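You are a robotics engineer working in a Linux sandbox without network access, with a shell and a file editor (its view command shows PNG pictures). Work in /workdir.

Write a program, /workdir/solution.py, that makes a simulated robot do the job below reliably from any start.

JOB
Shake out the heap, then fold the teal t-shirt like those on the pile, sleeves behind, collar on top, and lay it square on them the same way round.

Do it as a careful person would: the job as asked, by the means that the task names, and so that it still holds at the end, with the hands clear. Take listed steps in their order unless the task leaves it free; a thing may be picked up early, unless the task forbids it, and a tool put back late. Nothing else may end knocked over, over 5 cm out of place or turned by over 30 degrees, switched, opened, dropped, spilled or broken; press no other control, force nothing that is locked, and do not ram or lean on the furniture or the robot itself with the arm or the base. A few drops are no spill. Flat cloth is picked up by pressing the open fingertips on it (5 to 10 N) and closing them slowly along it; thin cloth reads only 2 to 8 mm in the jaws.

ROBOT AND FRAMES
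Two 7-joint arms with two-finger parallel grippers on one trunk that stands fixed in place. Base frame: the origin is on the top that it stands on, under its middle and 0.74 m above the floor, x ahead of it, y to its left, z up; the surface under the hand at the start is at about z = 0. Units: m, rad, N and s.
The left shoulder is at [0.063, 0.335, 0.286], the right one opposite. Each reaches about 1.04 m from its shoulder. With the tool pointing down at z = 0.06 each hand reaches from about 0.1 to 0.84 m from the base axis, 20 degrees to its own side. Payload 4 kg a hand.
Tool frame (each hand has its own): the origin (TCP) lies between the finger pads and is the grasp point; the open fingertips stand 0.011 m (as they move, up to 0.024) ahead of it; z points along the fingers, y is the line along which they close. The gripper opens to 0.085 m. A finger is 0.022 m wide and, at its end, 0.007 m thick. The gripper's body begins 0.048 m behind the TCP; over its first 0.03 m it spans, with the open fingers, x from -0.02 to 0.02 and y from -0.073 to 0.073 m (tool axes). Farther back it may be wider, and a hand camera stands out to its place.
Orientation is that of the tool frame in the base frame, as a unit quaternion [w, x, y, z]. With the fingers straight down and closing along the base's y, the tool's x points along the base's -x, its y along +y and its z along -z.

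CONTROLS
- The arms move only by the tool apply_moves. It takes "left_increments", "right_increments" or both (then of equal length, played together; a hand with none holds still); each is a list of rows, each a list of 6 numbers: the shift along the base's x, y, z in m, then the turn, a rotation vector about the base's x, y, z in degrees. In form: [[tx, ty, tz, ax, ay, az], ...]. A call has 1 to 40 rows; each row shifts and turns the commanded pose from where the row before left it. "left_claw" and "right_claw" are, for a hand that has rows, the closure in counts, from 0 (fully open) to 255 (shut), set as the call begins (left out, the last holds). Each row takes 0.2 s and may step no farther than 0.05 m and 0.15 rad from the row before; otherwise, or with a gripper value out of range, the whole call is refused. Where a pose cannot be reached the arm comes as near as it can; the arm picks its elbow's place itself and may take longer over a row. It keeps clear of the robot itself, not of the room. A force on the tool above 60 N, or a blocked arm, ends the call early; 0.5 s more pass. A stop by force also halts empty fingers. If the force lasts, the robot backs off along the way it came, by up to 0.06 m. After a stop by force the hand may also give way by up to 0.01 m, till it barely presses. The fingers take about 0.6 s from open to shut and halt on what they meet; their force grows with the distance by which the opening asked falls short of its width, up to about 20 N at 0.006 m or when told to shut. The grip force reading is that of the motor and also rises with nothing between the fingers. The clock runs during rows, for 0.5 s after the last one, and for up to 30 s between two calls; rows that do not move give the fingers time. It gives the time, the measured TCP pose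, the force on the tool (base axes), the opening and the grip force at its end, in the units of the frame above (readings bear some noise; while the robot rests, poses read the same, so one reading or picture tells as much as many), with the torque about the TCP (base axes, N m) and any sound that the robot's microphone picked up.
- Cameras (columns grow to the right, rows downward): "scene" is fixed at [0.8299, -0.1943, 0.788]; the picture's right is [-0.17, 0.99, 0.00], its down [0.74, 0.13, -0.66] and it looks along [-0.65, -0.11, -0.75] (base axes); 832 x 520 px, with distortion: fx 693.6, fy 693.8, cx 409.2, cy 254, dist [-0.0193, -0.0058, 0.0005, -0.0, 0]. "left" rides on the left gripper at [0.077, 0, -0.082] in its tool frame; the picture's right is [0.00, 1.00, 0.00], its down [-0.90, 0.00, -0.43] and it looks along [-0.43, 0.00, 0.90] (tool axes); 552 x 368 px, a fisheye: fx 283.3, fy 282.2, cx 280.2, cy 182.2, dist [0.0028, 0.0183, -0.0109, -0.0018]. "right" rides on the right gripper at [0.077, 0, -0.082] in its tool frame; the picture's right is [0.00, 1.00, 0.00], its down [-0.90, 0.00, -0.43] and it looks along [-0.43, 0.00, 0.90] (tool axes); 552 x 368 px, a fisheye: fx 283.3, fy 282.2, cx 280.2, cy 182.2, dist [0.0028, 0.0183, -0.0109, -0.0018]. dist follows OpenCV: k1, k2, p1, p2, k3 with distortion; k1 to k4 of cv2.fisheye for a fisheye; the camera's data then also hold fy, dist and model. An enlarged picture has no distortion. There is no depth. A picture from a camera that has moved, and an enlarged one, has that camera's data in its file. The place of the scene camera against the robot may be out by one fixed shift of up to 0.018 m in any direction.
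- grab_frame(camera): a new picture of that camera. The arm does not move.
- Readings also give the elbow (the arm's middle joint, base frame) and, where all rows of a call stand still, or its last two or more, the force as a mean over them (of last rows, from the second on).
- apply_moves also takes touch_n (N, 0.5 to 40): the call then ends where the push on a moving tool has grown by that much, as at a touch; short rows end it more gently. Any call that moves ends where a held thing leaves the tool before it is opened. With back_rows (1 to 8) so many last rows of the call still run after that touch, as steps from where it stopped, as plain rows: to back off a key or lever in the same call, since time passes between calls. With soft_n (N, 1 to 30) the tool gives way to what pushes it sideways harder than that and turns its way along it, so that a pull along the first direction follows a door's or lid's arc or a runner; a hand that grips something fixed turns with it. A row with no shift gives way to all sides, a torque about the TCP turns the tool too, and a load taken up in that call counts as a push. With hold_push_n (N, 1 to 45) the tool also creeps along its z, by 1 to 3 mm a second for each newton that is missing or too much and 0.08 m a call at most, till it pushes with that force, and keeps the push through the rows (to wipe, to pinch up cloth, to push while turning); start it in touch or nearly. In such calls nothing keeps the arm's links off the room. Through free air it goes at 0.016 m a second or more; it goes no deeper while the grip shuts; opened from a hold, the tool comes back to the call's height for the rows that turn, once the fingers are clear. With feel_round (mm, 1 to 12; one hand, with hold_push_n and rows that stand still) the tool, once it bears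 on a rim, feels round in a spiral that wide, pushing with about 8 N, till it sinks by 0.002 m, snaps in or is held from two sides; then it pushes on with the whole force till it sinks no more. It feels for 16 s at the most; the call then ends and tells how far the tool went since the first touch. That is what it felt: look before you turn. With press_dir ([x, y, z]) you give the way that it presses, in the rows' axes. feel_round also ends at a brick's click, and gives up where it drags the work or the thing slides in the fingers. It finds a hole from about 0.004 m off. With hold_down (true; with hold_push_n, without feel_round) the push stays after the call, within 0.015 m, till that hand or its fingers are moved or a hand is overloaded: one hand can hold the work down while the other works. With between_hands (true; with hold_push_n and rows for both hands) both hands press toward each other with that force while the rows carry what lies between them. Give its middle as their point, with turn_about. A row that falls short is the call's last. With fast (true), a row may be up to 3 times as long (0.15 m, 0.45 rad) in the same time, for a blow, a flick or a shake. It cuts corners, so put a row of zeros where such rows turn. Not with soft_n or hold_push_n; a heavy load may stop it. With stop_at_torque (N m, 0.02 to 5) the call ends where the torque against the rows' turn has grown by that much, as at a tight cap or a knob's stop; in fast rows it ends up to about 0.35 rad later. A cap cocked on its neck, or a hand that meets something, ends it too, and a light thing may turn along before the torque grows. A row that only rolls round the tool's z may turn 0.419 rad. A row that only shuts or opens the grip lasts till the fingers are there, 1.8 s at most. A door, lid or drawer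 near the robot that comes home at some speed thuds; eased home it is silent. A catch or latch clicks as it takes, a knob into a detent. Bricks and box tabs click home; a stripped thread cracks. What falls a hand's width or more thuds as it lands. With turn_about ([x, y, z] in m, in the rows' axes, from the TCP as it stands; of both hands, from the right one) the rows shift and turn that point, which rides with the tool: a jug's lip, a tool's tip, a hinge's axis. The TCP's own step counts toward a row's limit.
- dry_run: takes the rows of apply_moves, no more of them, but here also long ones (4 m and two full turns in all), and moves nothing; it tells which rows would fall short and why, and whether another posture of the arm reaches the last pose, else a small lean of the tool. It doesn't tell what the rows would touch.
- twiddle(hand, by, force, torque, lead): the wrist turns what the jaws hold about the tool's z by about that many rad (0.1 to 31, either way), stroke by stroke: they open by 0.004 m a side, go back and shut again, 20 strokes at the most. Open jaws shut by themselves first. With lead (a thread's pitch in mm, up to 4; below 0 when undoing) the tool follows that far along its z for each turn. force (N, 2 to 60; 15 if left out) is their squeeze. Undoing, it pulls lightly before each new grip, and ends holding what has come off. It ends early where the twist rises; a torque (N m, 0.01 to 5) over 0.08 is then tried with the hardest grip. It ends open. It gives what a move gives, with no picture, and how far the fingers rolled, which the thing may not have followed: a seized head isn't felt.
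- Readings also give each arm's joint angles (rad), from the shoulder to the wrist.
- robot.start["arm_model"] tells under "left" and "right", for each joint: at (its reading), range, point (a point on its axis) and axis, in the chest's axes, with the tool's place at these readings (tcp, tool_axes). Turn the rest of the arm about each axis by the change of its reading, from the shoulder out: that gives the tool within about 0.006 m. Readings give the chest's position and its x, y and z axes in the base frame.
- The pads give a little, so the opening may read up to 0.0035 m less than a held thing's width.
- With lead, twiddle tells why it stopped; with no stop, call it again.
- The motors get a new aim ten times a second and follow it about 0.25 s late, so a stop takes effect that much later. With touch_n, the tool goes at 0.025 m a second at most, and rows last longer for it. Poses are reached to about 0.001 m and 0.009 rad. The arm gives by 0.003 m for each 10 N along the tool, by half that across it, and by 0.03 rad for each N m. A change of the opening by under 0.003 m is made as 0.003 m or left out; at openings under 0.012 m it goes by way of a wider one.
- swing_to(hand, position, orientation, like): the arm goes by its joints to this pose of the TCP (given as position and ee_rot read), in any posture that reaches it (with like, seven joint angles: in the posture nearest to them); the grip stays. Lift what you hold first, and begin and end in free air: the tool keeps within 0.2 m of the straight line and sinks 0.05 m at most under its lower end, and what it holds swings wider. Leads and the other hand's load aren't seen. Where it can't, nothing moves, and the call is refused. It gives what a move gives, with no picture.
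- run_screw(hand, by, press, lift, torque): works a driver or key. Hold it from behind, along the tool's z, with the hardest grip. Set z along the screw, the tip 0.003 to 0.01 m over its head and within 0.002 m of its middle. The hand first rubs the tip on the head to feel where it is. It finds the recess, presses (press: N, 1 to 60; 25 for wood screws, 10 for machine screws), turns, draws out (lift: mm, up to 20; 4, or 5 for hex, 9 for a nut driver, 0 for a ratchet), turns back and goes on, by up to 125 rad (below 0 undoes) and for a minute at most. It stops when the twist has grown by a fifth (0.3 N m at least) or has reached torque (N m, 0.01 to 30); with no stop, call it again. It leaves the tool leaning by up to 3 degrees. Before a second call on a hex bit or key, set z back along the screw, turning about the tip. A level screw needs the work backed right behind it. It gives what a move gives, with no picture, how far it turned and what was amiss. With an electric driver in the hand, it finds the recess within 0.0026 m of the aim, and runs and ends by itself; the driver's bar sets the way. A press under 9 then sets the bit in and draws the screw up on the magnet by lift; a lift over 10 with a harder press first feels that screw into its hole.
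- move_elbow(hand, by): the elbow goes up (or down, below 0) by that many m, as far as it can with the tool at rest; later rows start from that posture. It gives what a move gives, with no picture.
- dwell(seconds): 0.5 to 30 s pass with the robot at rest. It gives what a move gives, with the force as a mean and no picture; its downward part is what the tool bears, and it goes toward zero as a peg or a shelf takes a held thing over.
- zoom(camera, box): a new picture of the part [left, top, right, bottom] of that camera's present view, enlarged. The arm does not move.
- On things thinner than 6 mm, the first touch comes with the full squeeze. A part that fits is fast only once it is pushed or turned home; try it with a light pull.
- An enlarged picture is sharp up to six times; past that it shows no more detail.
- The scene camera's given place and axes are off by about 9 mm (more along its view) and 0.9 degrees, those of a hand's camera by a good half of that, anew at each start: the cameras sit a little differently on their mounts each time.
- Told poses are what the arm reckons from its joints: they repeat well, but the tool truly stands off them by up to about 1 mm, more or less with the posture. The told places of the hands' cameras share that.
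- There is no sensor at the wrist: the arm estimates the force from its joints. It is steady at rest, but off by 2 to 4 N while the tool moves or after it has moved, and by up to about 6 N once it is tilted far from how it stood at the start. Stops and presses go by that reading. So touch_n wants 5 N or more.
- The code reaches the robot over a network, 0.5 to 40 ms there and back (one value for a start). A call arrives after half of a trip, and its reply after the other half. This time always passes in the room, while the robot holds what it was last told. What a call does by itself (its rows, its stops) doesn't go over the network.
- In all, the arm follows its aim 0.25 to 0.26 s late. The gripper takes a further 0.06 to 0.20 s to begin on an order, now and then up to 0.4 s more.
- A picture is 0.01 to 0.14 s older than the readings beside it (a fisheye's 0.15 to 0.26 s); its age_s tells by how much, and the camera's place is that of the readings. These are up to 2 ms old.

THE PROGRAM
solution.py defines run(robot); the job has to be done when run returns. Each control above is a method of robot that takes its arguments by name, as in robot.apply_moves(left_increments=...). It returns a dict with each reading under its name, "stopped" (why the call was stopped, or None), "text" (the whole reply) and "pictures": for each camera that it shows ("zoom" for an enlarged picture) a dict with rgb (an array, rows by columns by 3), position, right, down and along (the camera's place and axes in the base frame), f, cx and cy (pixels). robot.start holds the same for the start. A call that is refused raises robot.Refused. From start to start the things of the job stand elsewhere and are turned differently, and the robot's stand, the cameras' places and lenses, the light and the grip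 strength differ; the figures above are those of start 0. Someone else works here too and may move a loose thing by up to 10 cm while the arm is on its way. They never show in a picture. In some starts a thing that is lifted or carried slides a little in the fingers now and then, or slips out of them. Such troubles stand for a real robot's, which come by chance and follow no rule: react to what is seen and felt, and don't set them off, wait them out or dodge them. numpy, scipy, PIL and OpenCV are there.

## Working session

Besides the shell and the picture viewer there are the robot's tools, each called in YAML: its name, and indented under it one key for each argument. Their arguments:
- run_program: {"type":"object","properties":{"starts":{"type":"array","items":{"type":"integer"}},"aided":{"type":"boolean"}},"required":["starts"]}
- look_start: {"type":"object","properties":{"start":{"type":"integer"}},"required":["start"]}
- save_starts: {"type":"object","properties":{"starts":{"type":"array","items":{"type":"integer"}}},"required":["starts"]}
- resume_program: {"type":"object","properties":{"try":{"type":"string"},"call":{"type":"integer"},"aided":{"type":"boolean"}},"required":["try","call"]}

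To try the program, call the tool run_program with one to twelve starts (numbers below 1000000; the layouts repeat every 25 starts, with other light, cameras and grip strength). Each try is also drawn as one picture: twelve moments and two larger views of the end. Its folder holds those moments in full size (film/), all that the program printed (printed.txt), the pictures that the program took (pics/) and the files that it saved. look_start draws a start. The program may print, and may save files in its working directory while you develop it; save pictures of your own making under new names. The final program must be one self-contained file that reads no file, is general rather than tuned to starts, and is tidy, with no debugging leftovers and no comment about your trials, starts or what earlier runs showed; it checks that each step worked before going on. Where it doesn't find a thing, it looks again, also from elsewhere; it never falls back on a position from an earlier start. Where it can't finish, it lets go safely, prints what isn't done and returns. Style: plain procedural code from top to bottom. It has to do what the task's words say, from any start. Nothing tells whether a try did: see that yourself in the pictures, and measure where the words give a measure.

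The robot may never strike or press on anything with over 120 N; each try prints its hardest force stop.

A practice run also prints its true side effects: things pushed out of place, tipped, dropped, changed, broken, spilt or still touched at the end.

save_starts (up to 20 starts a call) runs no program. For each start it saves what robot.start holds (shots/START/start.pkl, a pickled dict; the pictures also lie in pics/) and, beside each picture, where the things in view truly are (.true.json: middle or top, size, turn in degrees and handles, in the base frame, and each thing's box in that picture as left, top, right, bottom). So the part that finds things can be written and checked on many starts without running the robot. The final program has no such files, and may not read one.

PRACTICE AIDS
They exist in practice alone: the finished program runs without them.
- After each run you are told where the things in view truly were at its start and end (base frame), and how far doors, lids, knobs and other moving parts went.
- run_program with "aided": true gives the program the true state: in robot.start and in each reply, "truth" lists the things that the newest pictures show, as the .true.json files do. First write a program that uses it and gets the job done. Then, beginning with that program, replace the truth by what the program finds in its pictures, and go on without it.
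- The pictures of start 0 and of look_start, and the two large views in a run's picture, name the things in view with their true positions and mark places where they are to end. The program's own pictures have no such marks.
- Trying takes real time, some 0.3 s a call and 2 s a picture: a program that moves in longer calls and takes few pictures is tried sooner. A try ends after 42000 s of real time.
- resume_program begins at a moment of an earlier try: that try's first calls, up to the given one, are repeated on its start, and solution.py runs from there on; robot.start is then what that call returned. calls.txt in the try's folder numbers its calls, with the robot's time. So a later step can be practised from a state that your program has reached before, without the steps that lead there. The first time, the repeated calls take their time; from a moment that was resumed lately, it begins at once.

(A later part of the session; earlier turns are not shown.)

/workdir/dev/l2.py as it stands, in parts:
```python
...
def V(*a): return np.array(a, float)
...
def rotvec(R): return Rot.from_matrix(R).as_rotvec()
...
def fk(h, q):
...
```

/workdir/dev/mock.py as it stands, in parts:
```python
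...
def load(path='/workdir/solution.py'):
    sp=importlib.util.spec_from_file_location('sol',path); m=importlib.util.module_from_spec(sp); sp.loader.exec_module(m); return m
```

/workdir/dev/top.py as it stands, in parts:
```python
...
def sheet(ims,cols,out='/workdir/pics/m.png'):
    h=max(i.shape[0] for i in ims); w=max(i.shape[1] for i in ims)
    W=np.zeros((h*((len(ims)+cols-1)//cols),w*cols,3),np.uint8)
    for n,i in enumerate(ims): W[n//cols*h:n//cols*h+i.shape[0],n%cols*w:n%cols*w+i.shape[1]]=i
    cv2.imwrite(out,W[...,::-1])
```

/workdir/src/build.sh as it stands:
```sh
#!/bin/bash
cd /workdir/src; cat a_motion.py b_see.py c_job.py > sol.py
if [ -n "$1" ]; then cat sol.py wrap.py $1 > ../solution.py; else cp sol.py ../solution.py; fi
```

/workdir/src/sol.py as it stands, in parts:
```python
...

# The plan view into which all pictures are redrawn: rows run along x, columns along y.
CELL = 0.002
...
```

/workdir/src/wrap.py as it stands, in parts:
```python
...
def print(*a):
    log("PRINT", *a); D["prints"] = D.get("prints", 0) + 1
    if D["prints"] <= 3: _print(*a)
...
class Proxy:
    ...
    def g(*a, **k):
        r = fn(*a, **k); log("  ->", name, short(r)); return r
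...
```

run_program:
  starts: [108,109]
  aided: true

```text
start 108: the program crashed; ended at 4 s after 1 calls; force stops 0; side effects: none; picture: runs/011_start108/film.png
truly, at the start (base frame, m): teal t-shirt middle [0.36, -0.294, 0.041], its own corners (two of the hem, then the upper outer ends) [[0.347, -0.199, 0.009], [0.382, -0.302, 0.001], [0.253, -0.208, 0.008], [0.424, -0.218, 0.001]], the middle of its top edge [0.325, -0.4, 0.004], 12% lying open; folded teal t-shirt middle [0.366, 0.119, 0.029], turned 90.0 degrees; folded teal t-shirt middle [0.349, 0.116, 0.009], turned 88.0 degrees
truly, at the end (base frame, m): teal t-shirt middle [0.36, -0.294, 0.041], its own corners (two of the hem, then the upper outer ends) [[0.347, -0.199, 0.009], [0.382, -0.302, 0.001], [0.253, -0.208, 0.008], [0.424, -0.218, 0.001]], the middle of its top edge [0.325, -0.4, 0.004], 12% lying open; folded teal t-shirt middle [0.366, 0.119, 0.029], turned 90.0 degrees; folded teal t-shirt middle [0.349, 0.116, 0.009], turned 88.0 degrees
Traceback (most recent call last):
  File "solution.py", line 799, in run
    experiment(Proxy(robot))
    ~~~~~~~~~~^^^^^^^^^^^^^^
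  File "solution.py", line 827, in experiment
    _run(robot)
    ~~~~^^^^^^^
  File "solution.py", line 729, in run
    survey()
    ~~~~~~^^
  File "solution.py", line 498, in survey
    measure_pile(0.04)
    ~~~~~~~~~~~~^^^^^^
  File "solution.py", line 486, in measure_pile
    pile = find_pile(look_down(y, 0.42), height)
                     ~~~~~~~~~^^^^^^^^^
  File "solution.py", line 477, in look_down
    move({"left": [parked("left") if y > -0.3 else at(0.38, 0.1, 0.3, -45)],
    ~~~~^^^^^^^^^^^^^^^^^^^^^^^^^^^^^^^^^^^^^^^^^^^^^^^^^^^^^^^^^^^^^^^^^^^^
  File "solution.py", line 222, in move
    follow(plan(ways), speed, gaps)
    ~~~~~~^^^^^^^^^^^^^^^^^^^^^^^^^
  File "solution.py", line 217, in follow
    play(rows, gaps, bool(fast))
    ~~~~^^^^^^^^^^^^^^^^^^^^^^^^
  File "solution.py", line 190, in play
    reply = rig["reply"] = rig["robot"].apply_moves(**part, **claws, fast=fast)
                           ~~~~~~~~~~~~~~~~~~~~~~~~^^^^^^^^^^^^^^^^^^^^^^^^^^^^
  File "solution.py", line 778, in f
    log(f"[{time.time()-D['t0']:.0f}s t={r['t']:.1f} c{D['calls']}] {'' if name == 'apply_moves' else name} {'<'.join(who)}", *[f"| {h[0]} {np.array(r[h+'_position'])} F{np.round(r[h+'_ft_force']).astype(int)} g{r[h+'_finger_gap']*1000:.1f}/{r[h+'_gripper_force']:.0f} q{np.round(r[h+'_joint angles'],1)}" for h in HANDS])
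    ~~~^^^^^^^^^^^^^^^^^^^^^^^^^^^^^^^^^^^^^^^^^^^^^^^^^^^^^^^^^^^^^^^^^^^^^^^^^^^^^^^^^^^^^^^^^^^^^^^^^^^^^^^^^^^^^^^^^^^^^^^^^^^^^^^^^^^^^^^^^^^^^^^^^^^^^^^^^^^^^^^^^^^^^^^^^^^^^^^^^^^^^^^^^^^^^^^^^^^^^^^^^^^^^^^^^^^^^^^^^^^^^^^^^^^^^^^^^^^^^^^^^^^^^^^^^^^^^^^^^^^^^^^^^^^^^^^^^^^^^^^^^^^^^^^^^^^^^^^^^^^^^^^^^^^^^^^^^^^
  File "solution.py", line 749, in log
    with open("log.txt", "a") as f: print(*a, file=f)
                                    ~~~~~^^^^^^^^^^^^
TypeError: print() got an unexpected keyword argument 'file'

start 109: the program crashed; ended at 4 s after 1 calls; force stops 0; side effects: none; picture: runs/011_start109/film.png
truly, at the start (base frame, m): teal t-shirt middle [0.36, -0.294, 0.041], its own corners (two of the hem, then the upper outer ends) [[0.347, -0.199, 0.009], [0.382, -0.302, 0.001], [0.253, -0.208, 0.008], [0.424, -0.218, 0.001]], the middle of its top edge [0.325, -0.4, 0.004], 12% lying open; folded teal t-shirt middle [0.369, 0.116, 0.029], turned 91.0 degrees; folded teal t-shirt middle [0.352, 0.111, 0.009], turned 88.0 degrees
truly, at the end (base frame, m): teal t-shirt middle [0.36, -0.294, 0.041], its own corners (two of the hem, then the upper outer ends) [[0.347, -0.199, 0.009], [0.382, -0.302, 0.001], [0.253, -0.208, 0.008], [0.424, -0.218, 0.001]], the middle of its top edge [0.325, -0.4, 0.004], 12% lying open; folded teal t-shirt middle [0.369, 0.116, 0.029], turned 91.0 degrees; folded teal t-shirt middle [0.352, 0.111, 0.009], turned 88.0 degrees
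Traceback (most recent call last):
  File "solution.py", line 799, in run
    experiment(Proxy(robot))
    ~~~~~~~~~~^^^^^^^^^^^^^^
  File "solution.py", line 827, in experiment
    _run(robot)
    ~~~~^^^^^^^
  File "solution.py", line 729, in run
    survey()
    ~~~~~~^^
  File "solution.py", line 498, in survey
    measure_pile(0.04)
    ~~~~~~~~~~~~^^^^^^
  File "solution.py", line 486, in measure_pile
    pile = find_pile(look_down(y, 0.42), height)
                     ~~~~~~~~~^^^^^^^^^
  File "solution.py", line 477, in look_down
    move({"left": [parked("left") if y > -0.3 else at(0.38, 0.1, 0.3, -45)],
    ~~~~^^^^^^^^^^^^^^^^^^^^^^^^^^^^^^^^^^^^^^^^^^^^^^^^^^^^^^^^^^^^^^^^^^^^
  File "solution.py", line 222, in move
    follow(plan(ways), speed, gaps)
    ~~~~~~^^^^^^^^^^^^^^^^^^^^^^^^^
  File "solution.py", line 217, in follow
    play(rows, gaps, bool(fast))
    ~~~~^^^^^^^^^^^^^^^^^^^^^^^^
  File "solution.py", line 190, in play
    reply = rig["reply"] = rig["robot"].apply_moves(**part, **claws, fast=fast)
                           ~~~~~~~~~~~~~~~~~~~~~~~~^^^^^^^^^^^^^^^^^^^^^^^^^^^^
  File "solution.py", line 778, in f
    log(f"[{time.time()-D['t0']:.0f}s t={r['t']:.1f} c{D['calls']}] {'' if name == 'apply_moves' else name} {'<'.join(who)}", *[f"| {h[0]} {np.array(r[h+'_position'])} F{np.round(r[h+'_ft_force']).astype(int)} g{r[h+'_finger_gap']*1000:.1f}/{r[h+'_gripper_force']:.0f} q{np.round(r[h+'_joint angles'],1)}" for h in HANDS])
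    ~~~^^^^^^^^^^^^^^^^^^^^^^^^^^^^^^^^^^^^^^^^^^^^^^^^^^^^^^^^^^^^^^^^^^^^^^^^^^^^^^^^^^^^^^^^^^^^^^^^^^^^^^^^^^^^^^^^^^^^^^^^^^^^^^^^^^^^^^^^^^^^^^^^^^^^^^^^^^^^^^^^^^^^^^^^^^^^^^^^^^^^^^^^^^^^^^^^^^^^^^^^^^^^^^^^^^^^^^^^^^^^^^^^^^^^^^^^^^^^^^^^^^^^^^^^^^^^^^^^^^^^^^^^^^^^^^^^^^^^^^^^^^^^^^^^^^^^^^^^^^^^^^^^^^^^^^^^^^^
  File "solution.py", line 749, in log
    with open("log.txt", "a") as f: print(*a, file=f)
                                    ~~~~~^^^^^^^^^^^^
TypeError: print() got an unexpected keyword argument 'file'
```

```bash
cd /workdir/src; sed -i 's/as f: print(\*a, file=f)/as f: _print(*a, file=f)/' wrap.py; ./build.sh x2.py
```

```text
(no output)
```

run_program:
  starts: [108,109]
  aided: true

```text
start 108: the program ran to its end; ended at 131 s after 59 calls; force stops 0; side effects: none; picture: runs/012_start108/film.png
truly, at the start (base frame, m): teal t-shirt middle [0.36, -0.294, 0.041], its own corners (two of the hem, then the upper outer ends) [[0.347, -0.199, 0.009], [0.382, -0.302, 0.001], [0.253, -0.208, 0.008], [0.424, -0.218, 0.001]], the middle of its top edge [0.325, -0.4, 0.004], 12% lying open; folded teal t-shirt middle [0.366, 0.119, 0.029], turned 90.0 degrees; folded teal t-shirt middle [0.349, 0.116, 0.009], turned 88.0 degrees
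truly, at the end (base frame, m): teal t-shirt middle [0.36, -0.294, 0.041], its own corners (two of the hem, then the upper outer ends) [[0.347, -0.199, 0.009], [0.382, -0.302, 0.001], [0.253, -0.208, 0.008], [0.424, -0.218, 0.001]], the middle of its top edge [0.325, -0.4, 0.004], 12% lying open; folded teal t-shirt middle [0.366, 0.119, 0.029], turned 90.0 degrees; folded teal t-shirt middle [0.349, 0.116, 0.009], turned 88.0 degrees
Not done: the shirt does not lie neatly folded on the pile.

start 109: the program ran to its end; ended at 113 s after 59 calls; force stops 0; side effects: none; picture: runs/012_start109/film.png
truly, at the start (base frame, m): teal t-shirt middle [0.36, -0.294, 0.041], its own corners (two of the hem, then the upper outer ends) [[0.347, -0.199, 0.009], [0.382, -0.302, 0.001], [0.253, -0.208, 0.008], [0.424, -0.218, 0.001]], the middle of its top edge [0.325, -0.4, 0.004], 12% lying open; folded teal t-shirt middle [0.369, 0.116, 0.029], turned 91.0 degrees; folded teal t-shirt middle [0.352, 0.111, 0.009], turned 88.0 degrees
truly, at the end (base frame, m): teal t-shirt middle [0.36, -0.294, 0.041], its own corners (two of the hem, then the upper outer ends) [[0.347, -0.199, 0.009], [0.382, -0.302, 0.001], [0.253, -0.208, 0.008], [0.424, -0.218, 0.001]], the middle of its top edge [0.325, -0.4, 0.004], 12% lying open; folded teal t-shirt middle [0.369, 0.116, 0.029], turned 91.0 degrees; folded teal t-shirt middle [0.352, 0.111, 0.009], turned 88.0 degrees
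Not done: the shirt does not lie neatly folded on the pile.
```

```bash
cd /workdir; cat > dev/ikfit.py <<'EOF'
import sys,pickle; sys.path.insert(0,'/workdir/dev')
from emu import *
def trace(d):
    out=[]
    with open(f'/workdir/runs/{d}/trace.pkl','rb') as f:
        while True:
            try: out.append(pickle.load(f))
            except EOFError: return out
def jac(h,q):
    p,R,pts,axs=fk(h,q); return p,R,np.vstack([np.cross(axs,p-pts).T,0.3*axs.T])
def step(h,q,p,R,g=None,it=6):
    for i in range(it):
        p1,R1,J=jac(h,q); e=np.r_[p-p1,0.3*rotvec(R@R1.T)]
        Ji=J.T@np.linalg.inv(J@J.T+1e-5*np.eye(6)); dq=Ji@e
        if g is not None and i==0: v=g(h,q); dq+=v-Ji@(J@v)
        q=q+dq
    return q
if __name__=='__main__':
  np.set_printoptions(precision=2,suppress=True,linewidth=200)
  for d in sys.argv[1:]:
    T=trace(d)
    for (n0,k0,r0),(n,k,r) in zip(T,T[1:]):
        if n in('move_elbow','swing_to'):
            h=k['hand']; print(n,h,round(r['t']-r0['t'],1),V(*r0[h+'_joint angles']),V(*r[h+'_joint angles']),r0[h+'_elbow'],r[h+'_elbow'],[ (x,r[x]) for x in r if x not in r0],r['stopped'])
        if n!='apply_moves' or d!=sys.argv[1]: continue
        for h in ['right']:
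            if h+'_increments' not in k: continue
            q=V(*r0[h+'_joint angles']); p,R=fk(h,q)[:2]
            for row in k[h+'_increments']:
                for _ in range(2):
                    p=p+V(*row[:3])/2; R=cv2.Rodrigues(np.radians(row[3:])/2)[0]@R; q=step(h,q,p,R)
            print(len(k[h+'_increments']),round(r['t']-r0['t'],1),V(*r[h+'_joint angles']),V(*r[h+'_joint angles'])-q)
EOF
python3 dev/ikfit.py 012_start108 012_start109; grep '!!' runs/012*/log.txt | cut -c1-200
```

```text
runs/012_start108/log.txt:   !! left hand out of reach, approached as far as the arm can row 1
runs/012_start108/log.txt:   !! right hand out of reach, approached as far as the arm can row 1
runs/012_start108/log.txt:   !! left hand out of reach, approached as far as the arm can row 1
runs/012_start108/log.txt:   !! right hand out of reach, approached as far as the arm can row 1
runs/012_start108/log.txt:   !! left hand out of reach, approached as far as the arm can row 1
runs/012_start108/log.txt:   !! right hand out of reach, approached as far as the arm can row 1
runs/012_start109/log.txt:   !! left hand out of reach, approached as far as the arm can row 1
runs/012_start109/log.txt:   !! right hand out of reach, approached as far as the arm can row 1
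runs/012_start109/log.txt:   !! left hand out of reach, approached as far as the arm can row 1
runs/012_start109/log.txt:   !! right hand out of reach, approached as far as the arm can row 1
runs/012_start109/log.txt:   !! left hand out of reach, approached as far as the arm can row 1
runs/012_start109/log.txt:   !! right hand out of reach, approached as far as the arm can row 1Traceback (most recent call last):
  File "/workdir/dev/ikfit.py", line 28, in <module>
    q=V(*r0[h+'_joint angles']); p,R=fk(h,q)[:2]
         ~~^^^^^^^^^^^^^^^^^^^
KeyError: 'right_joint angles'
```

```bash
cd /workdir; sed -i "s/    T=trace(d)/    T=[x for x in trace(d) if x[0]!='grab_frame']/" dev/ikfit.py; python3 dev/ikfit.py 012_start108 012_start109
```

```text
3 1.9 [ 0.7   0.74 -0.42  1.24  0.33  1.23 -1.65] [ 0.    0.01 -0.01 -0.01  0.01  0.01 -0.01]
7 2.7 [-0.53  0.2  -1.44  2.38  0.58  0.14 -0.35] [-0.01  0.04 -0.05 -0.    0.4   0.02 -0.4 ]
7 2.8 [ 0.49  0.93 -1.52  0.56  0.82  1.99  1.32] [-0.   -0.    0.01  0.01 -0.01 -0.    0.  ]
9 3.6 [-1.18 -0.3  -0.72  1.47 -0.29  1.69  0.4 ] [ 0.45 -0.7   1.53  0.01 -0.74 -0.05  0.91]
5 3.3 [-2.33 -0.64 -1.78  1.54 -0.6   1.4  -0.27] [ 0.08 -0.12  0.24 -0.01 -0.17  0.09  0.15]
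6 2.2 [-1.79 -0.2  -1.5   1.56 -0.19  1.56 -0.13] [ 0.02  0.01  0.    0.    0.01 -0.   -0.02]
6 2.2 [-3.05 -0.31 -1.91  1.23 -0.31  1.79  1.26] [-0.    0.   -0.    0.    0.   -0.    0.01]
5 2.8 [-1.99 -0.03 -2.15  1.47 -0.02  1.66  0.12] [-0.02 -0.01 -0.01 -0.   -0.    0.01  0.  ]
6 3.2 [-3.06 -0.77 -1.43  1.54 -0.77  1.68  0.75] [ 0.08 -0.27  0.44  0.01 -0.29  0.21  0.29]
move_elbow left 0.8 [-0.48  0.46 -0.33  1.    0.15  1.7   1.53] [-0.48  0.46 -0.33  1.    0.15  1.7   1.53] [0.2219, 0.42, 0.6631] [0.2221, 0.42, 0.664] [('left hand out of reach, approached as far as the arm can', 'row 1')] None
move_elbow right 0.8 [-3.06 -0.77 -1.43  1.54 -0.77  1.68  0.75] [-3.06 -0.77 -1.43  1.54 -0.77  1.68  0.75] [0.3549, -0.2959, 0.5847] [0.3549, -0.2959, 0.5847] [('right hand out of reach, approached as far as the arm can', 'row 1')] None
7 2.6 [-2.07 -0.9  -1.    2.03 -0.72  1.67  0.77] [-0.01 -0.01  0.    0.    0.    0.01  0.01]
6 7.5 [-0.65  0.55 -0.24  0.5   0.16  1.9  -0.16] [ 2.78  1.25  1.38  0.01  1.28 -0.2  -0.4 ]
6 2.4 [-0.93 -0.1  -0.26  2.05 -0.06  1.15  0.57] [ 0.05  0.    0.04  0.    0.01 -0.   -0.01]
5 2.1 [-0.86  0.17 -0.26  1.8   0.04  1.15 -0.1 ] [ 0.01  0.    0.02 -0.   -0.01  0.    0.  ]
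5 2.8 [ 0.28  0.38  0.38  1.13 -0.13  1.65 -1.34] [ 0.44 -0.02  0.74  0.02 -0.27  0.    0.23]
swing_to left 1.3 [ 0.53  0.12  0.18  1.61 -0.02  1.42 -0.05] [ 0.42  0.12  0.06  1.61 -0.01  1.42 -0.07] [0.1049, 0.3098, 0.7039] [0.107, 0.3148, 0.7039] [] None
swing_to right 2.3 [ 0.28  0.38  0.38  1.13 -0.13  1.65 -1.34] [ 0.08  0.38  0.05  1.13 -0.01  1.64 -1.44] [0.2149, -0.292, 0.6751] [0.2152, -0.3229, 0.677] [] None
5 2.3 [ 0.35  0.14 -0.26  1.87  0.04  1.14 -1.  ] [ 0.    0.    0.01 -0.   -0.01  0.    0.01]
7 3.0 [-0.42  0.2   0.45  1.28 -0.09  1.68  0.44] [ 0. -0. -0.  0.  0.  0.  0.]
5 2.8 [ 0.03  0.13  0.13  1.13 -0.02  1.89  0.1 ] [-0.01 -0.   -0.01  0.    0.   -0.   -0.  ]
5 2.1 [ 0.33  0.3   0.44  0.95 -0.13  1.91 -1.13] [ 0.12  0.01  0.19  0.   -0.05  0.    0.05]
3 2.2 [ 0.33 -0.2   0.38  1.84  0.07  1.48 -0.59] [-0.02  0.   -0.01 -0.   -0.01 -0.    0.01]
move_elbow left 1.4 [-0.22  0.29 -0.76  1.17  0.2   1.75 -0.48] [-0.02  0.24 -0.44  1.18  0.1   1.74 -0.39] [0.171, 0.362, 0.691] [0.1579, 0.3369, 0.6951] [('left hand out of reach, approached as far as the arm can', 'row 1')] None
move_elbow right 0.9 [ 0.33 -0.2   0.38  1.84  0.07  1.48 -0.59] [ 0.33 -0.2   0.38  1.84  0.07  1.48 -0.59] [-0.0139, -0.361, 0.699] [-0.0139, -0.361, 0.699] [('right hand out of reach, approached as far as the arm can', 'row 1')] None
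5 2.6 [-0.2   0.62  0.64  1.09 -0.35  1.53  0.29] [-0.   -0.   -0.01  0.    0.01 -0.   -0.01]
7 2.2 [ 0.56  0.15  0.29  1.06 -0.05  1.91 -0.06] [-0.05  0.   -0.06 -0.01  0.01  0.   -0.01]
3 2.2 [ 0.64  0.17  0.27  1.87 -0.05  1.1   0.16] [ 0.04  0.    0.05  0.01 -0.01 -0.01  0.01]
6 1.9 [ 0.38 -0.13  0.49  1.74  0.05  1.51 -0.12] [-0.03  0.   -0.02 -0.   -0.01  0.    0.02]
5 2.9 [-0.13  0.46  0.76  0.65 -0.41  1.95 -0.03] [-0.    0.   -0.01 -0.01  0.    0.01 -0.  ]
swing_to left 1.4 [-0.18 -0.08 -0.34  1.63  0.    1.58 -0.5 ] [ 0.09 -0.08 -0.1   1.64  0.02  1.58 -0.54] [0.0229, 0.3292, 0.7049] [0.026, 0.339, 0.705] [] None
swing_to right 2.4 [-0.13  0.46  0.76  0.65 -0.41  1.95 -0.03] [-0.38  0.43  0.12  0.64 -0.06  1.91 -0.2 ] [0.2501, -0.3611, 0.6602] [0.2212, -0.3999, 0.668] [] None
5 2.7 [-0.45 -0.13  0.05  1.92 -0.04  1.33  0.86] [ 0.01  0.    0.01 -0.    0.   -0.   -0.  ]
3 2.8 [ 0.01  0.1  -0.27  1.42  0.03  1.62 -0.58] [ 0.15 -0.02  0.17  0.01 -0.02 -0.01  0.02]
5 2.0 [ 0.54  0.06 -0.15  1.66  0.02  1.42 -1.98] [ 0.24 -0.01  0.26  0.01 -0.02 -0.    0.02]
7 3.3 [ 1.15 -0.46  0.69  1.7   0.3   1.79 -0.14] [ 0.69 -0.17  0.29  0.01  0.18  0.07 -0.39]
6 3.1 [ 0.77  0.    1.23  1.62 -0.01  1.52 -0.42] [-0.2 -0.  -0.2 -0.  -0.   0.   0. ]
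move_elbow left 0.8 [-0.2   0.03  0.37  1.37 -0.01  1.74  1.61] [-0.2   0.03  0.37  1.37 -0.01  1.74  1.61] [0.0739, 0.339, 0.7057] [0.0739, 0.339, 0.7057] [('left hand out of reach, approached as far as the arm can', 'row 1')] None
move_elbow right 0.9 [ 0.77  0.    1.23  1.62 -0.01  1.52 -0.42] [ 0.77  0.    1.23  1.62 -0.01  1.52 -0.42] [0.0721, -0.332, 0.7069] [0.0721, -0.332, 0.7069] [('right hand out of reach, approached as far as the arm can', 'row 1')] None
6 3.8 [ 1.29 -0.17  1.12  2.05  0.17  1.18  0.28] [ 0.14 -0.04  0.09  0.    0.04  0.   -0.06]
8 2.9 [ 0.69  0.71  1.44  1.53 -0.7   1.51 -0.64] [ 0.    0.01  0.01 -0.   -0.    0.01  0.  ]
6 2.2 [ 2.07  0.38  2.02  1.42 -0.35  1.87 -0.31] [-0.04  0.04  0.03 -0.   -0.04  0.02  0.05]
7 3.8 [-0.03  0.61  1.15  0.64 -0.7   2.01  0.34] [-0.01  0.   -0.02 -0.01  0.    0.01 -0.01]
7 4.0 [ 1.65  0.67  2.25  2.22 -0.5   1.39 -0.57] [ 0.04 -0.04 -0.01 -0.    0.02 -0.03 -0.06]
swing_to left 2.4 [ 0.91  0.12  0.64  1.31 -0.07  1.74 -0.78] [ 0.41  0.12  0.04  1.29 -0.    1.73 -0.86] [0.0979, 0.291, 0.7029] [0.1069, 0.315, 0.704] [] None
swing_to right 8.8 [ 1.65  0.67  2.25  2.22 -0.5   1.39 -0.57] [-0.44 -0.16 -0.54  2.18 -0.06  1.1  -1.45] [0.0552, -0.0641, 0.612] [-0.0058, -0.3059, 0.701] [] None
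move_elbow left 0.8 [-0.65 -0.12 -0.01  1.72 -0.01  1.54  2.17] [-0.65 -0.12 -0.02  1.72 -0.    1.54  2.16] [0.0171, 0.3039, 0.7039] [0.0171, 0.3039, 0.7039] [('left hand out of reach, approached as far as the arm can', 'row 1')] None
move_elbow right 0.9 [-0.38  0.14 -0.01  1.67 -0.01  1.33 -0.13] [-0.38  0.14 -0.01  1.67 -0.01  1.33 -0.13] [0.1138, -0.3569, 0.702] [0.1138, -0.3569, 0.702] [('right hand out of reach, approached as far as the arm can', 'row 1')] None
swing_to left 1.9 [ 0.18  0.45 -0.3   0.67  0.15  1.91  0.05] [ 0.37  0.42  0.14  0.69 -0.07  1.9   0.16] [0.2371, 0.303, 0.666] [0.223, 0.2722, 0.6689] [] None
swing_to right 1.1 [-0.62  0.27 -0.07  1.02  0.02  1.85  0.63] [-0.56  0.27  0.02  1.02 -0.01  1.85  0.65] [0.149, -0.4, 0.691] [0.1529, -0.3941, 0.691] [] None
move_elbow left 0.8 [ 1.54  0.15  1.33  1.34 -0.15  1.76  1.24] [ 1.54  0.15  1.32  1.34 -0.15  1.76  1.25] [0.072, 0.26, 0.701] [0.0721, 0.261, 0.701] [('left hand out of reach, approached as far as the arm can', 'row 1')] None
move_elbow right 0.9 [ 0.83  0.09  0.39  1.62 -0.03  1.44 -1.85] [ 0.83  0.09  0.39  1.62 -0.03  1.44 -1.85] [0.09, -0.3061, 0.705] [0.09, -0.3061, 0.705] [('right hand out of reach, approached as far as the arm can', 'row 1')] None
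swing_to left 3.9 [ 0.75  0.23  1.21  1.55 -0.22  1.48  1.8 ] [-0.21  0.14 -0.02  1.52  0.    1.45  1.53] [0.1411, 0.2671, 0.6939] [0.116, 0.3469, 0.7031] [] None
swing_to right 1.5 [-0.37  0.57  0.56  0.8  -0.26  1.8  -0.08] [-0.48  0.55  0.29  0.79 -0.11  1.79 -0.16] [0.271, -0.4191, 0.639] [0.253, -0.4381, 0.6441] [] None
move_elbow left 0.8 [ 0.47 -0.01  0.29  1.72  0.    1.44 -0.15] [ 0.47 -0.01  0.29  1.72  0.    1.44 -0.15] [0.06, 0.3362, 0.707] [0.06, 0.3362, 0.707] [('left hand out of reach, approached as far as the arm can', 'row 1')] None
move_elbow right 0.8 [-0.69  0.17  0.14  1.54 -0.02  1.44 -0.68] [-0.69  0.17  0.14  1.54 -0.02  1.44 -0.68] [0.1121, -0.3802, 0.7] [0.1121, -0.3802, 0.7] [('right hand out of reach, approached as far as the arm can', 'row 1')] None
swing_to left 2.9 [ 1.2  -0.31  0.54  1.94  0.15  1.47 -0.07] [ 0.37 -0.24 -0.03  1.92 -0.01  1.45  0.23] [0.02, 0.4491, 0.688] [-0.0288, 0.371, 0.695] [] None
swing_to right 1.8 [-0.77 -0.18 -0.19  1.83 -0.04  1.48  0.65] [-0.69 -0.17 -0.14  1.83 -0.03  1.48  0.63] [0.002, -0.282, 0.7] [-0.0001, -0.2872, 0.6999] [] None
```

```bash
cd /workdir; python3 - <<'EOF'
import pickle,glob,numpy as np,cv2
np.set_printoptions(precision=2,suppress=True,linewidth=200)
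for d in sorted(glob.glob('shots/*'),key=lambda s:int(s.split('/')[1])):
    s=pickle.load(open(d+'/start.pkl','rb'))
    print(d[6:],np.array(s['left_position']),np.array(s['left_joint angles']),np.array(s['right_position']),np.array(s['right_joint angles']))
EOF
```

```text
0 [ 0.54 -0.02  0.29] [ 0.57  0.74 -0.15  0.81  0.1   1.59  2.46] [ 0.39 -0.53  0.36] [-0.11  0.19  0.56  1.49 -0.1   1.5  -2.48]
1 [ 0.54 -0.07  0.29] [ 0.72  0.84  0.07  0.63 -0.05  1.68  2.46] [ 0.4  -0.49  0.36] [ 0.17  0.15  0.73  1.56 -0.1   1.47 -2.58]
2 [0.43 0.52 0.31] [ 0.05  0.28  0.7   1.58 -0.18  1.35 -2.48] [0.37 0.06 0.25] [ 0.93  0.5   0.04  1.38 -0.02  1.27  2.26]
3 [0.47 0.59 0.29] [-0.22  0.46  0.56  1.38 -0.24  1.37 -2.36] [0.37 0.05 0.3 ] [ 0.88  0.45  0.    1.28 -0.    1.41  2.26]
4 [ 0.46 -0.06  0.38] [ 0.8   0.63  0.05  0.74 -0.03  1.77  2.38] [ 0.43 -0.52  0.31] [-0.02  0.29  0.64  1.57 -0.17  1.34 -2.47]
5 [ 0.46 -0.02  0.36] [ 0.74  0.53  0.07  0.96 -0.04  1.64  2.46] [ 0.43 -0.62  0.28] [-0.5   0.41  0.26  1.45 -0.1   1.3  -2.38]
6 [0.39 0.43 0.32] [ 0.39  0.11  0.78  1.73 -0.08  1.33 -2.74] [0.37 0.04 0.32] [ 0.87  0.42  0.01  1.28 -0.    1.44  2.28]
7 [ 0.46 -0.05  0.38] [ 0.79  0.62  0.06  0.75 -0.04  1.78  2.39] [ 0.36 -0.46  0.35] [-0.18  0.02  0.23  1.71 -0.01  1.41 -2.73]
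8 [ 0.46 -0.05  0.37] [ 0.81  0.61  0.1   0.8  -0.06  1.74  2.41] [ 0.46 -0.55  0.28] [-0.11  0.41  0.6   1.49 -0.24  1.31 -2.41]
9 [ 0.46 -0.06  0.38] [ 0.71  0.64 -0.18  0.72  0.11  1.79  2.31] [ 0.43 -0.45  0.37] [ 0.46  0.27  1.04  1.48 -0.23  1.52 -2.56]
10 [ 0.46 -0.06  0.38] [ 0.8   0.63  0.07  0.72 -0.04  1.79  2.38] [ 0.45 -0.59  0.27] [-0.35  0.42  0.38  1.46 -0.15  1.29 -2.4 ]
11 [ 0.46 -0.07  0.38] [ 0.81  0.64  0.07  0.7  -0.04  1.8   2.38] [ 0.43 -0.47  0.35] [ 0.37  0.25  0.96  1.51 -0.21  1.48 -2.54]
12 [ 0.46 -0.03  0.37] [ 0.78  0.55  0.12  0.92 -0.07  1.67  2.46] [ 0.41 -0.59  0.31] [-0.39  0.31  0.34  1.48 -0.1   1.36 -2.4 ]
13 [ 0.46 -0.04  0.38] [ 0.65  0.61 -0.24  0.79  0.14  1.76  2.32] [ 0.36 -0.51  0.38] [-0.07  0.09  0.53  1.54 -0.04  1.53 -2.54]
14 [ 0.45 -0.08  0.33] [ 0.73  0.67 -0.19  0.83  0.12  1.65  2.27] [ 0.42 -0.47  0.3 ] [ 0.21  0.23  0.76  1.68 -0.16  1.3  -2.57]
15 [ 0.46 -0.06  0.38] [ 0.8   0.63  0.06  0.73 -0.04  1.78  2.39] [ 0.47 -0.5   0.34] [ 0.14  0.36  0.82  1.41 -0.27  1.48 -2.48]
16 [ 0.46 -0.05  0.38] [ 0.79  0.62  0.06  0.75 -0.04  1.77  2.4 ] [ 0.41 -0.44  0.32] [ 0.77  0.41  1.52  1.67 -0.41  1.46 -2.35]
17 [ 0.54 -0.02  0.29] [ 0.57  0.75 -0.15  0.82  0.1   1.58  2.46] [ 0.4  -0.48  0.38] [ 0.15  0.16  0.68  1.49 -0.1   1.52 -2.61]
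18 [0.44 0.61 0.27] [-0.49  0.41  0.22  1.44 -0.09  1.29 -2.42] [0.37 0.06 0.3 ] [ 0.91  0.47  0.02  1.28 -0.01  1.39  2.26]
19 [ 0.45 -0.09  0.25] [ 0.81  0.67 -0.01  1.07  0.    1.4   2.33] [ 0.37 -0.45  0.35] [ 0.    0.03  0.39  1.69 -0.01  1.42 -2.76]
20 [ 0.45 -0.07  0.36] [ 0.86  0.65  0.17  0.76 -0.1   1.74  2.4 ] [ 0.37 -0.5   0.35] [-0.02  0.09  0.53  1.65 -0.05  1.41 -2.59]
21 [ 0.37 -0.07  0.33] [ 0.71  0.51 -0.37  1.15  0.18  1.51  2.09] [ 0.36 -0.51  0.34] [-0.07  0.1   0.54  1.65 -0.05  1.41 -2.53]
22 [ 0.54 -0.01  0.28] [ 0.49  0.75 -0.33  0.86  0.22  1.56  2.41] [ 0.42 -0.49  0.3 ] [ 0.17  0.27  0.78  1.63 -0.2   1.32 -2.51]
23 [ 0.45 -0.09  0.31] [ 0.86  0.67  0.09  0.9  -0.05  1.58  2.35] [ 0.42 -0.49  0.38] [ 0.12  0.21  0.71  1.43 -0.14  1.55 -2.56]
24 [ 0.46 -0.03  0.38] [ 0.7   0.57 -0.07  0.84  0.04  1.73  2.39] [ 0.44 -0.49  0.3 ] [ 0.22  0.31  0.83  1.6  -0.24  1.33 -2.5 ]
25 [ 0.46 -0.05  0.38] [ 0.78  0.61  0.06  0.77 -0.03  1.77  2.4 ] [ 0.41 -0.55  0.29] [-0.15  0.29  0.54  1.62 -0.15  1.28 -2.42]
26 [ 0.54 -0.02  0.31] [ 0.56  0.74 -0.15  0.78  0.1   1.63  2.47] [ 0.43 -0.62  0.3 ] [-0.49  0.39  0.27  1.41 -0.1   1.35 -2.37]
27 [0.45 0.6  0.29] [-0.28  0.44  0.52  1.4  -0.22  1.36 -2.34] [0.37 0.05 0.28] [ 0.89  0.46  0.01  1.34 -0.01  1.34  2.26]
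28 [0.38 0.57 0.31] [-0.31  0.23  0.41  1.59 -0.09  1.34 -2.4 ] [0.37 0.07 0.3 ] [ 0.93  0.49  0.02  1.24 -0.01  1.41  2.23]
31 [0.42 0.48 0.29] [ 0.17  0.25  0.71  1.69 -0.17  1.26 -2.56] [0.37 0.07 0.3 ] [ 0.9   0.48 -0.    1.26  0.    1.4   2.24]
52 [0.49 0.58 0.28] [-0.17  0.52  0.61  1.32 -0.29  1.39 -2.37] [0.37 0.04 0.34] [ 0.93  0.42  0.11  1.21 -0.05  1.52  2.32]
53 [0.35 0.52 0.35] [-0.17  0.09  0.44  1.64 -0.04  1.43 -2.52] [0.37 0.06 0.33] [ 0.9   0.46  0.01  1.2  -0.01  1.49  2.25]
```

```bash
cd /workdir; python3 - <<'EOF'
import sys,glob; sys.path.insert(0,'dev')
from top import *
np.set_printoptions(precision=2,suppress=True,linewidth=200)
ims=[]
for d in sorted(glob.glob('shots/*'),key=lambda s:int(s.split('/')[1])):
    s=pickle.load(open(d+'/start.pkl','rb'))
    for h in ('left','right'):
        im=cv2.resize(s['pictures'][h]['rgb'],(184,123),interpolation=cv2.INTER_AREA).copy(); cv2.putText(im,d[6:]+h[0],(2,12),0,0.45,(255,0,0)); ims.append(im)
for d in sorted(glob.glob('runs/010*/p001*')):
    im=cv2.resize(pickle.load(open(d,'rb'))[0]['rgb'],(184,123),interpolation=cv2.INTER_AREA).copy(); cv2.putText(im,d[14:17],(2,12),0,0.45,(255,0,0)); ims.append(im)
sheet(ims,8)
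EOF
```

```text
(no output)
```

View /workdir/pics/m.png

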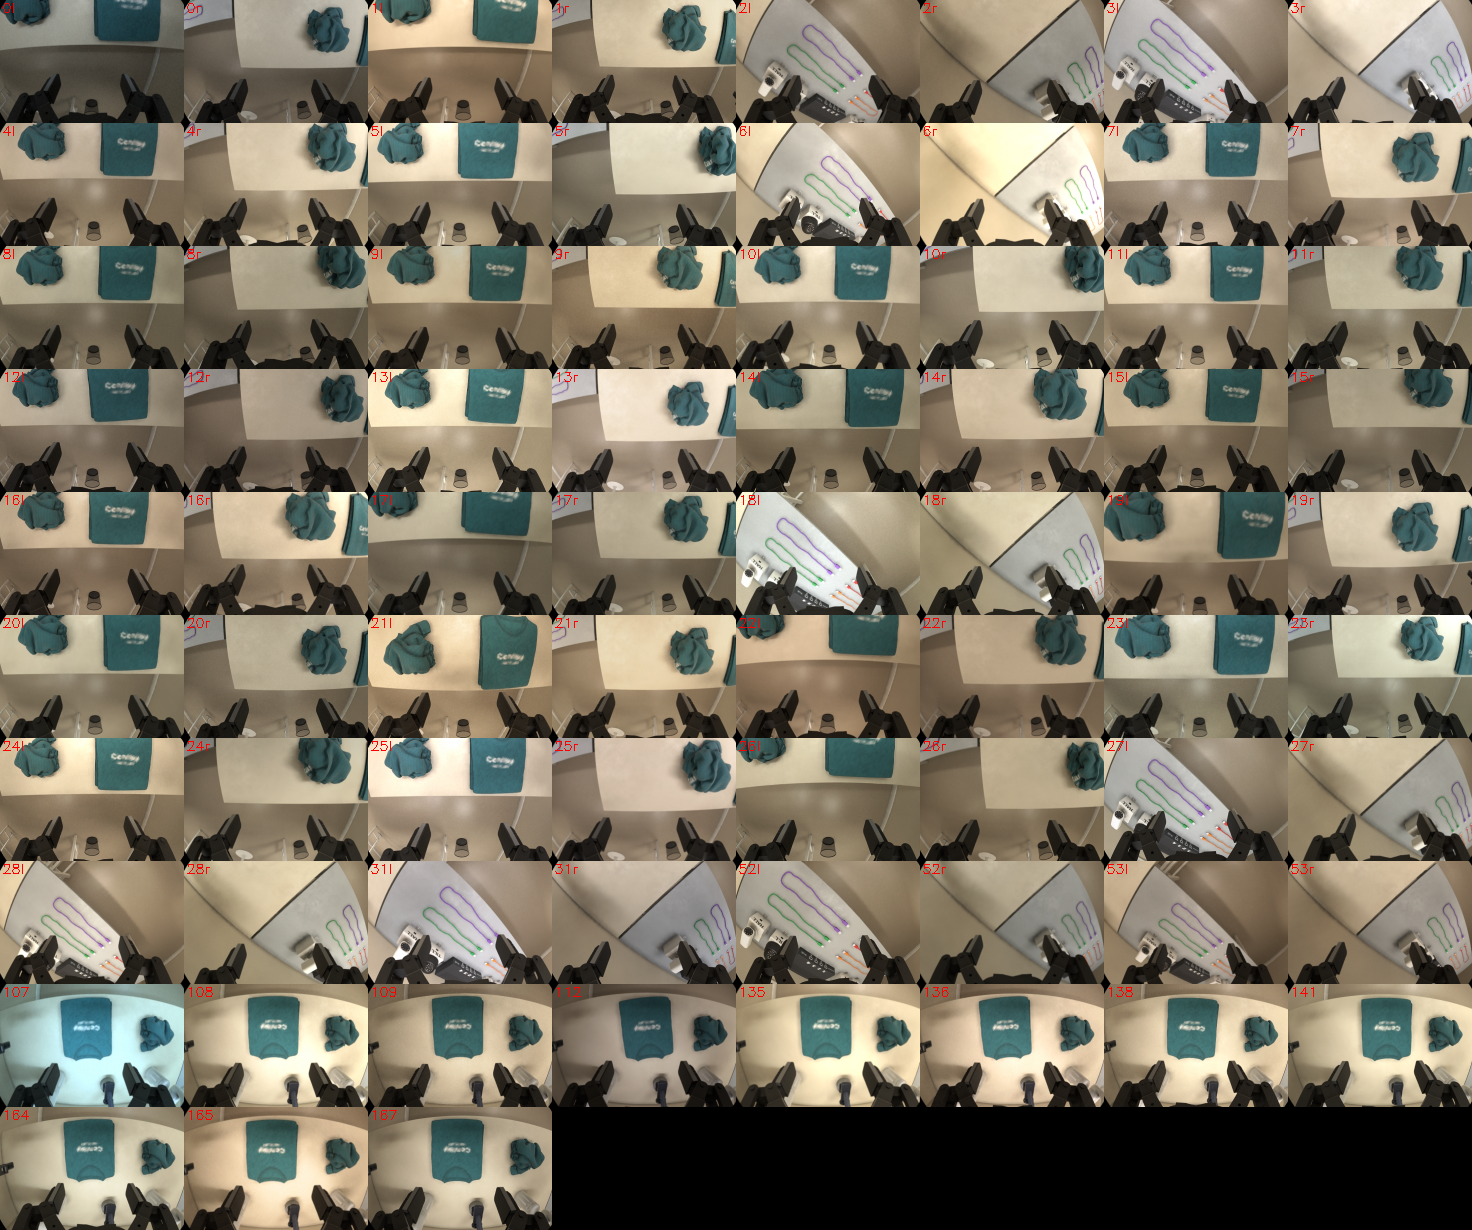

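```bash
cd /workdir; python3 - <<'EOF'
import sys,glob; sys.path.insert(0,'dev')
from top import *
np.set_printoptions(precision=2,suppress=True,linewidth=200)
ims=[]
def f(rgb,tag):
    rgb=rgb.astype(np.float32); light=rgb.sum(-1)
    t=np.median(rgb[light>=np.percentile(light,85)],axis=0); c=cv2.GaussianBlur(rgb*(200/t).astype('f4'),(0,0),0.7)
    k=(c[...,1:].min(-1)-c[...,0])/(c.sum(-1)+30)
    core=cv2.erode((k>0.07).astype(np.uint8),np.ones((7,7)))>0
    if core.sum()>500: print(tag,t,np.percentile(k[core],[2,50,98]),end=' | ')
    o=np.clip(c,0,255).astype(np.uint8); o[k>0.04]=(255,0,0); o[k>0.055]=(255,255,0); o[k>0.08]=(0,160,0); o[k>0.11]=(0,0,255)
    im=cv2.resize(o,(184,123),interpolation=cv2.INTER_AREA).copy(); cv2.putText(im,tag,(2,12),0,0.45,(255,0,255)); ims.append(im)
for d in sorted(glob.glob('shots/*'),key=lambda s:int(s.split('/')[1]))[:26]:
    s=pickle.load(open(d+'/start.pkl','rb'))
    for h in ('left','right'): f(s['pictures'][h]['rgb'],d[6:]+h[0])
for d in sorted(glob.glob('runs/010*107/p00[1-4]*')+glob.glob('runs/010*/p00[38]_right_[rs]*')[:14]+glob.glob('runs/010*/p011_right_n*')):
    f(pickle.load(open(d,'rb'))[0]['rgb'],d[14:17])
sheet(ims,8)
EOF
```

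```text
0l [145. 146. 137.] [0.11 0.16 0.18] | 0r [178. 171. 157.] [0.09 0.13 0.16] | 1l [242. 214. 176.] [0.1  0.14 0.15] | 1r [222. 206. 174.] [0.08 0.12 0.14] | 4l [190. 173. 150.] [0.1  0.15 0.16] | 4r [226. 210. 182.] [0.08 0.12 0.14] | 5l [242. 224. 194.] [0.09 0.15 0.15] | 5r [229. 221. 196.] [0.08 0.12 0.14] | 7l [228. 213. 188.] [0.1  0.15 0.16] | 7r [236. 218. 189.] [0.08 0.12 0.14] | 8l [180. 171. 145.] [0.1  0.15 0.17] | 8r [172. 162. 139.] [0.08 0.13 0.15] | 9l [200. 184. 150.] [0.09 0.14 0.15] | 9r [229. 206. 166.] [0.08 0.11 0.13] | 10l [225. 210. 180.] [0.1  0.15 0.16] | 10r [219. 207. 181.] [0.08 0.12 0.14] | 11l [227. 209. 179.] [0.09 0.14 0.15] | 11r [196. 187. 161.] [0.09 0.12 0.15] | 12l [183. 170. 150.] [0.1  0.16 0.16] | 12r [172. 157. 138.] [0.08 0.12 0.15] | 13l [254. 239. 204.] [0.09 0.14 0.15] | 13r [244. 229. 209.] [0.08 0.11 0.14] | 14l [186. 174. 146.] [0.1  0.15 0.16] | 14r [212. 194. 166.] [0.09 0.12 0.14] | 15l [198. 179. 146.] [0.1  0.15 0.16] | 15r [171. 159. 135.] [0.09 0.13 0.16] | 16l [199. 177. 148.] [0.09 0.15 0.16] | 16r [228. 205. 173.] [0.09 0.12 0.14] | 17l [189. 179. 153.] [0.1  0.15 0.16] | 17r [189. 178. 151.] [0.09 0.12 0.16] | 19l [192. 171. 142.] [0.09 0.14 0.16] | 19r [222. 207. 181.] [0.09 0.12 0.15] | 20l [202. 192. 163.] [0.1  0.15 0.16] | 20r [185. 175. 151.] [0.09 0.12 0.15] | 21l [241. 215. 173.] [0.09 0.13 0.15] | 21r [233. 214. 179.] [0.08 0.11 0.13] | 22l [217. 189. 155.] [0.1  0.15 0.16] | 22r [187. 165. 137.] [0.08 0.12 0.14] | 23l [207. 200. 176.] [0.1  0.14 0.16] | 23r [219. 219. 194.] [0.09 0.12 0.15] | 24l [237. 216. 179.] [0.09 0.15 0.15] | 24r [205. 193. 165.] [0.08 0.12 0.14] | 25l [255. 243. 220.] [0.09 0.14 0.15] | 25r [218. 199. 178.] [0.08 0.12 0.13] | 107 [206. 251. 253.] [0.1  0.15 0.16] | 107 [216.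 255. 255.] [0.1  0.15 0.16] | 107 [203. 251. 255.] [0.09 0.13 0.15] | 107 [211. 255. 255.] [0.11 0.15 0.16] | 108 [255. 255. 255.] [0.09 0.13 0.15] | 108 [255. 255. 246.] [0.08 0.09 0.1 ] | 108 [255. 255. 237.] [0.1  0.12 0.13] | 109 [254. 249. 216.] [0.09 0.13 0.14] | 109 [246. 228. 194.] [0.08 0.11 0.13] | 109 [244. 228. 197.] [0.11 0.12 0.14] | 112 [227. 216. 200.] [0.1  0.14 0.15] | 112 [219. 204. 181.] [0.08 0.12 0.13] | 112 [223. 211. 195.] [0.11 0.13 0.14] | 135 [255. 251. 211.] [0.1  0.11 0.13] | 136 [255. 243. 216.] [0.1  0.12 0.13] | 138 [255. 252. 224.] [0.09 0.13 0.14] | 138 [247. 236. 205.] [0.07 0.1  0.12] | 138 [255. 247. 215.] [0.1  0.12 0.13] | 141 [255. 255. 226.] [0.09 0.13 0.14] | 141 [255. 255. 222.] [0.08 0.11 0.12] | 141 [255. 255. 223.] [0.1  0.12 0.13] | 164 [249. 246. 224.] [0.11 0.15 0.15] | 165 [255. 255. 240.] [0.09 0.12 0.13] | 167 [247. 238. 211.] [0.1  0.14 0.15] | 167 [244. 229. 198.] [0.08 0.12 0.13] | 167 [241. 226. 195.] [0.11 0.13 0.14] | 
```

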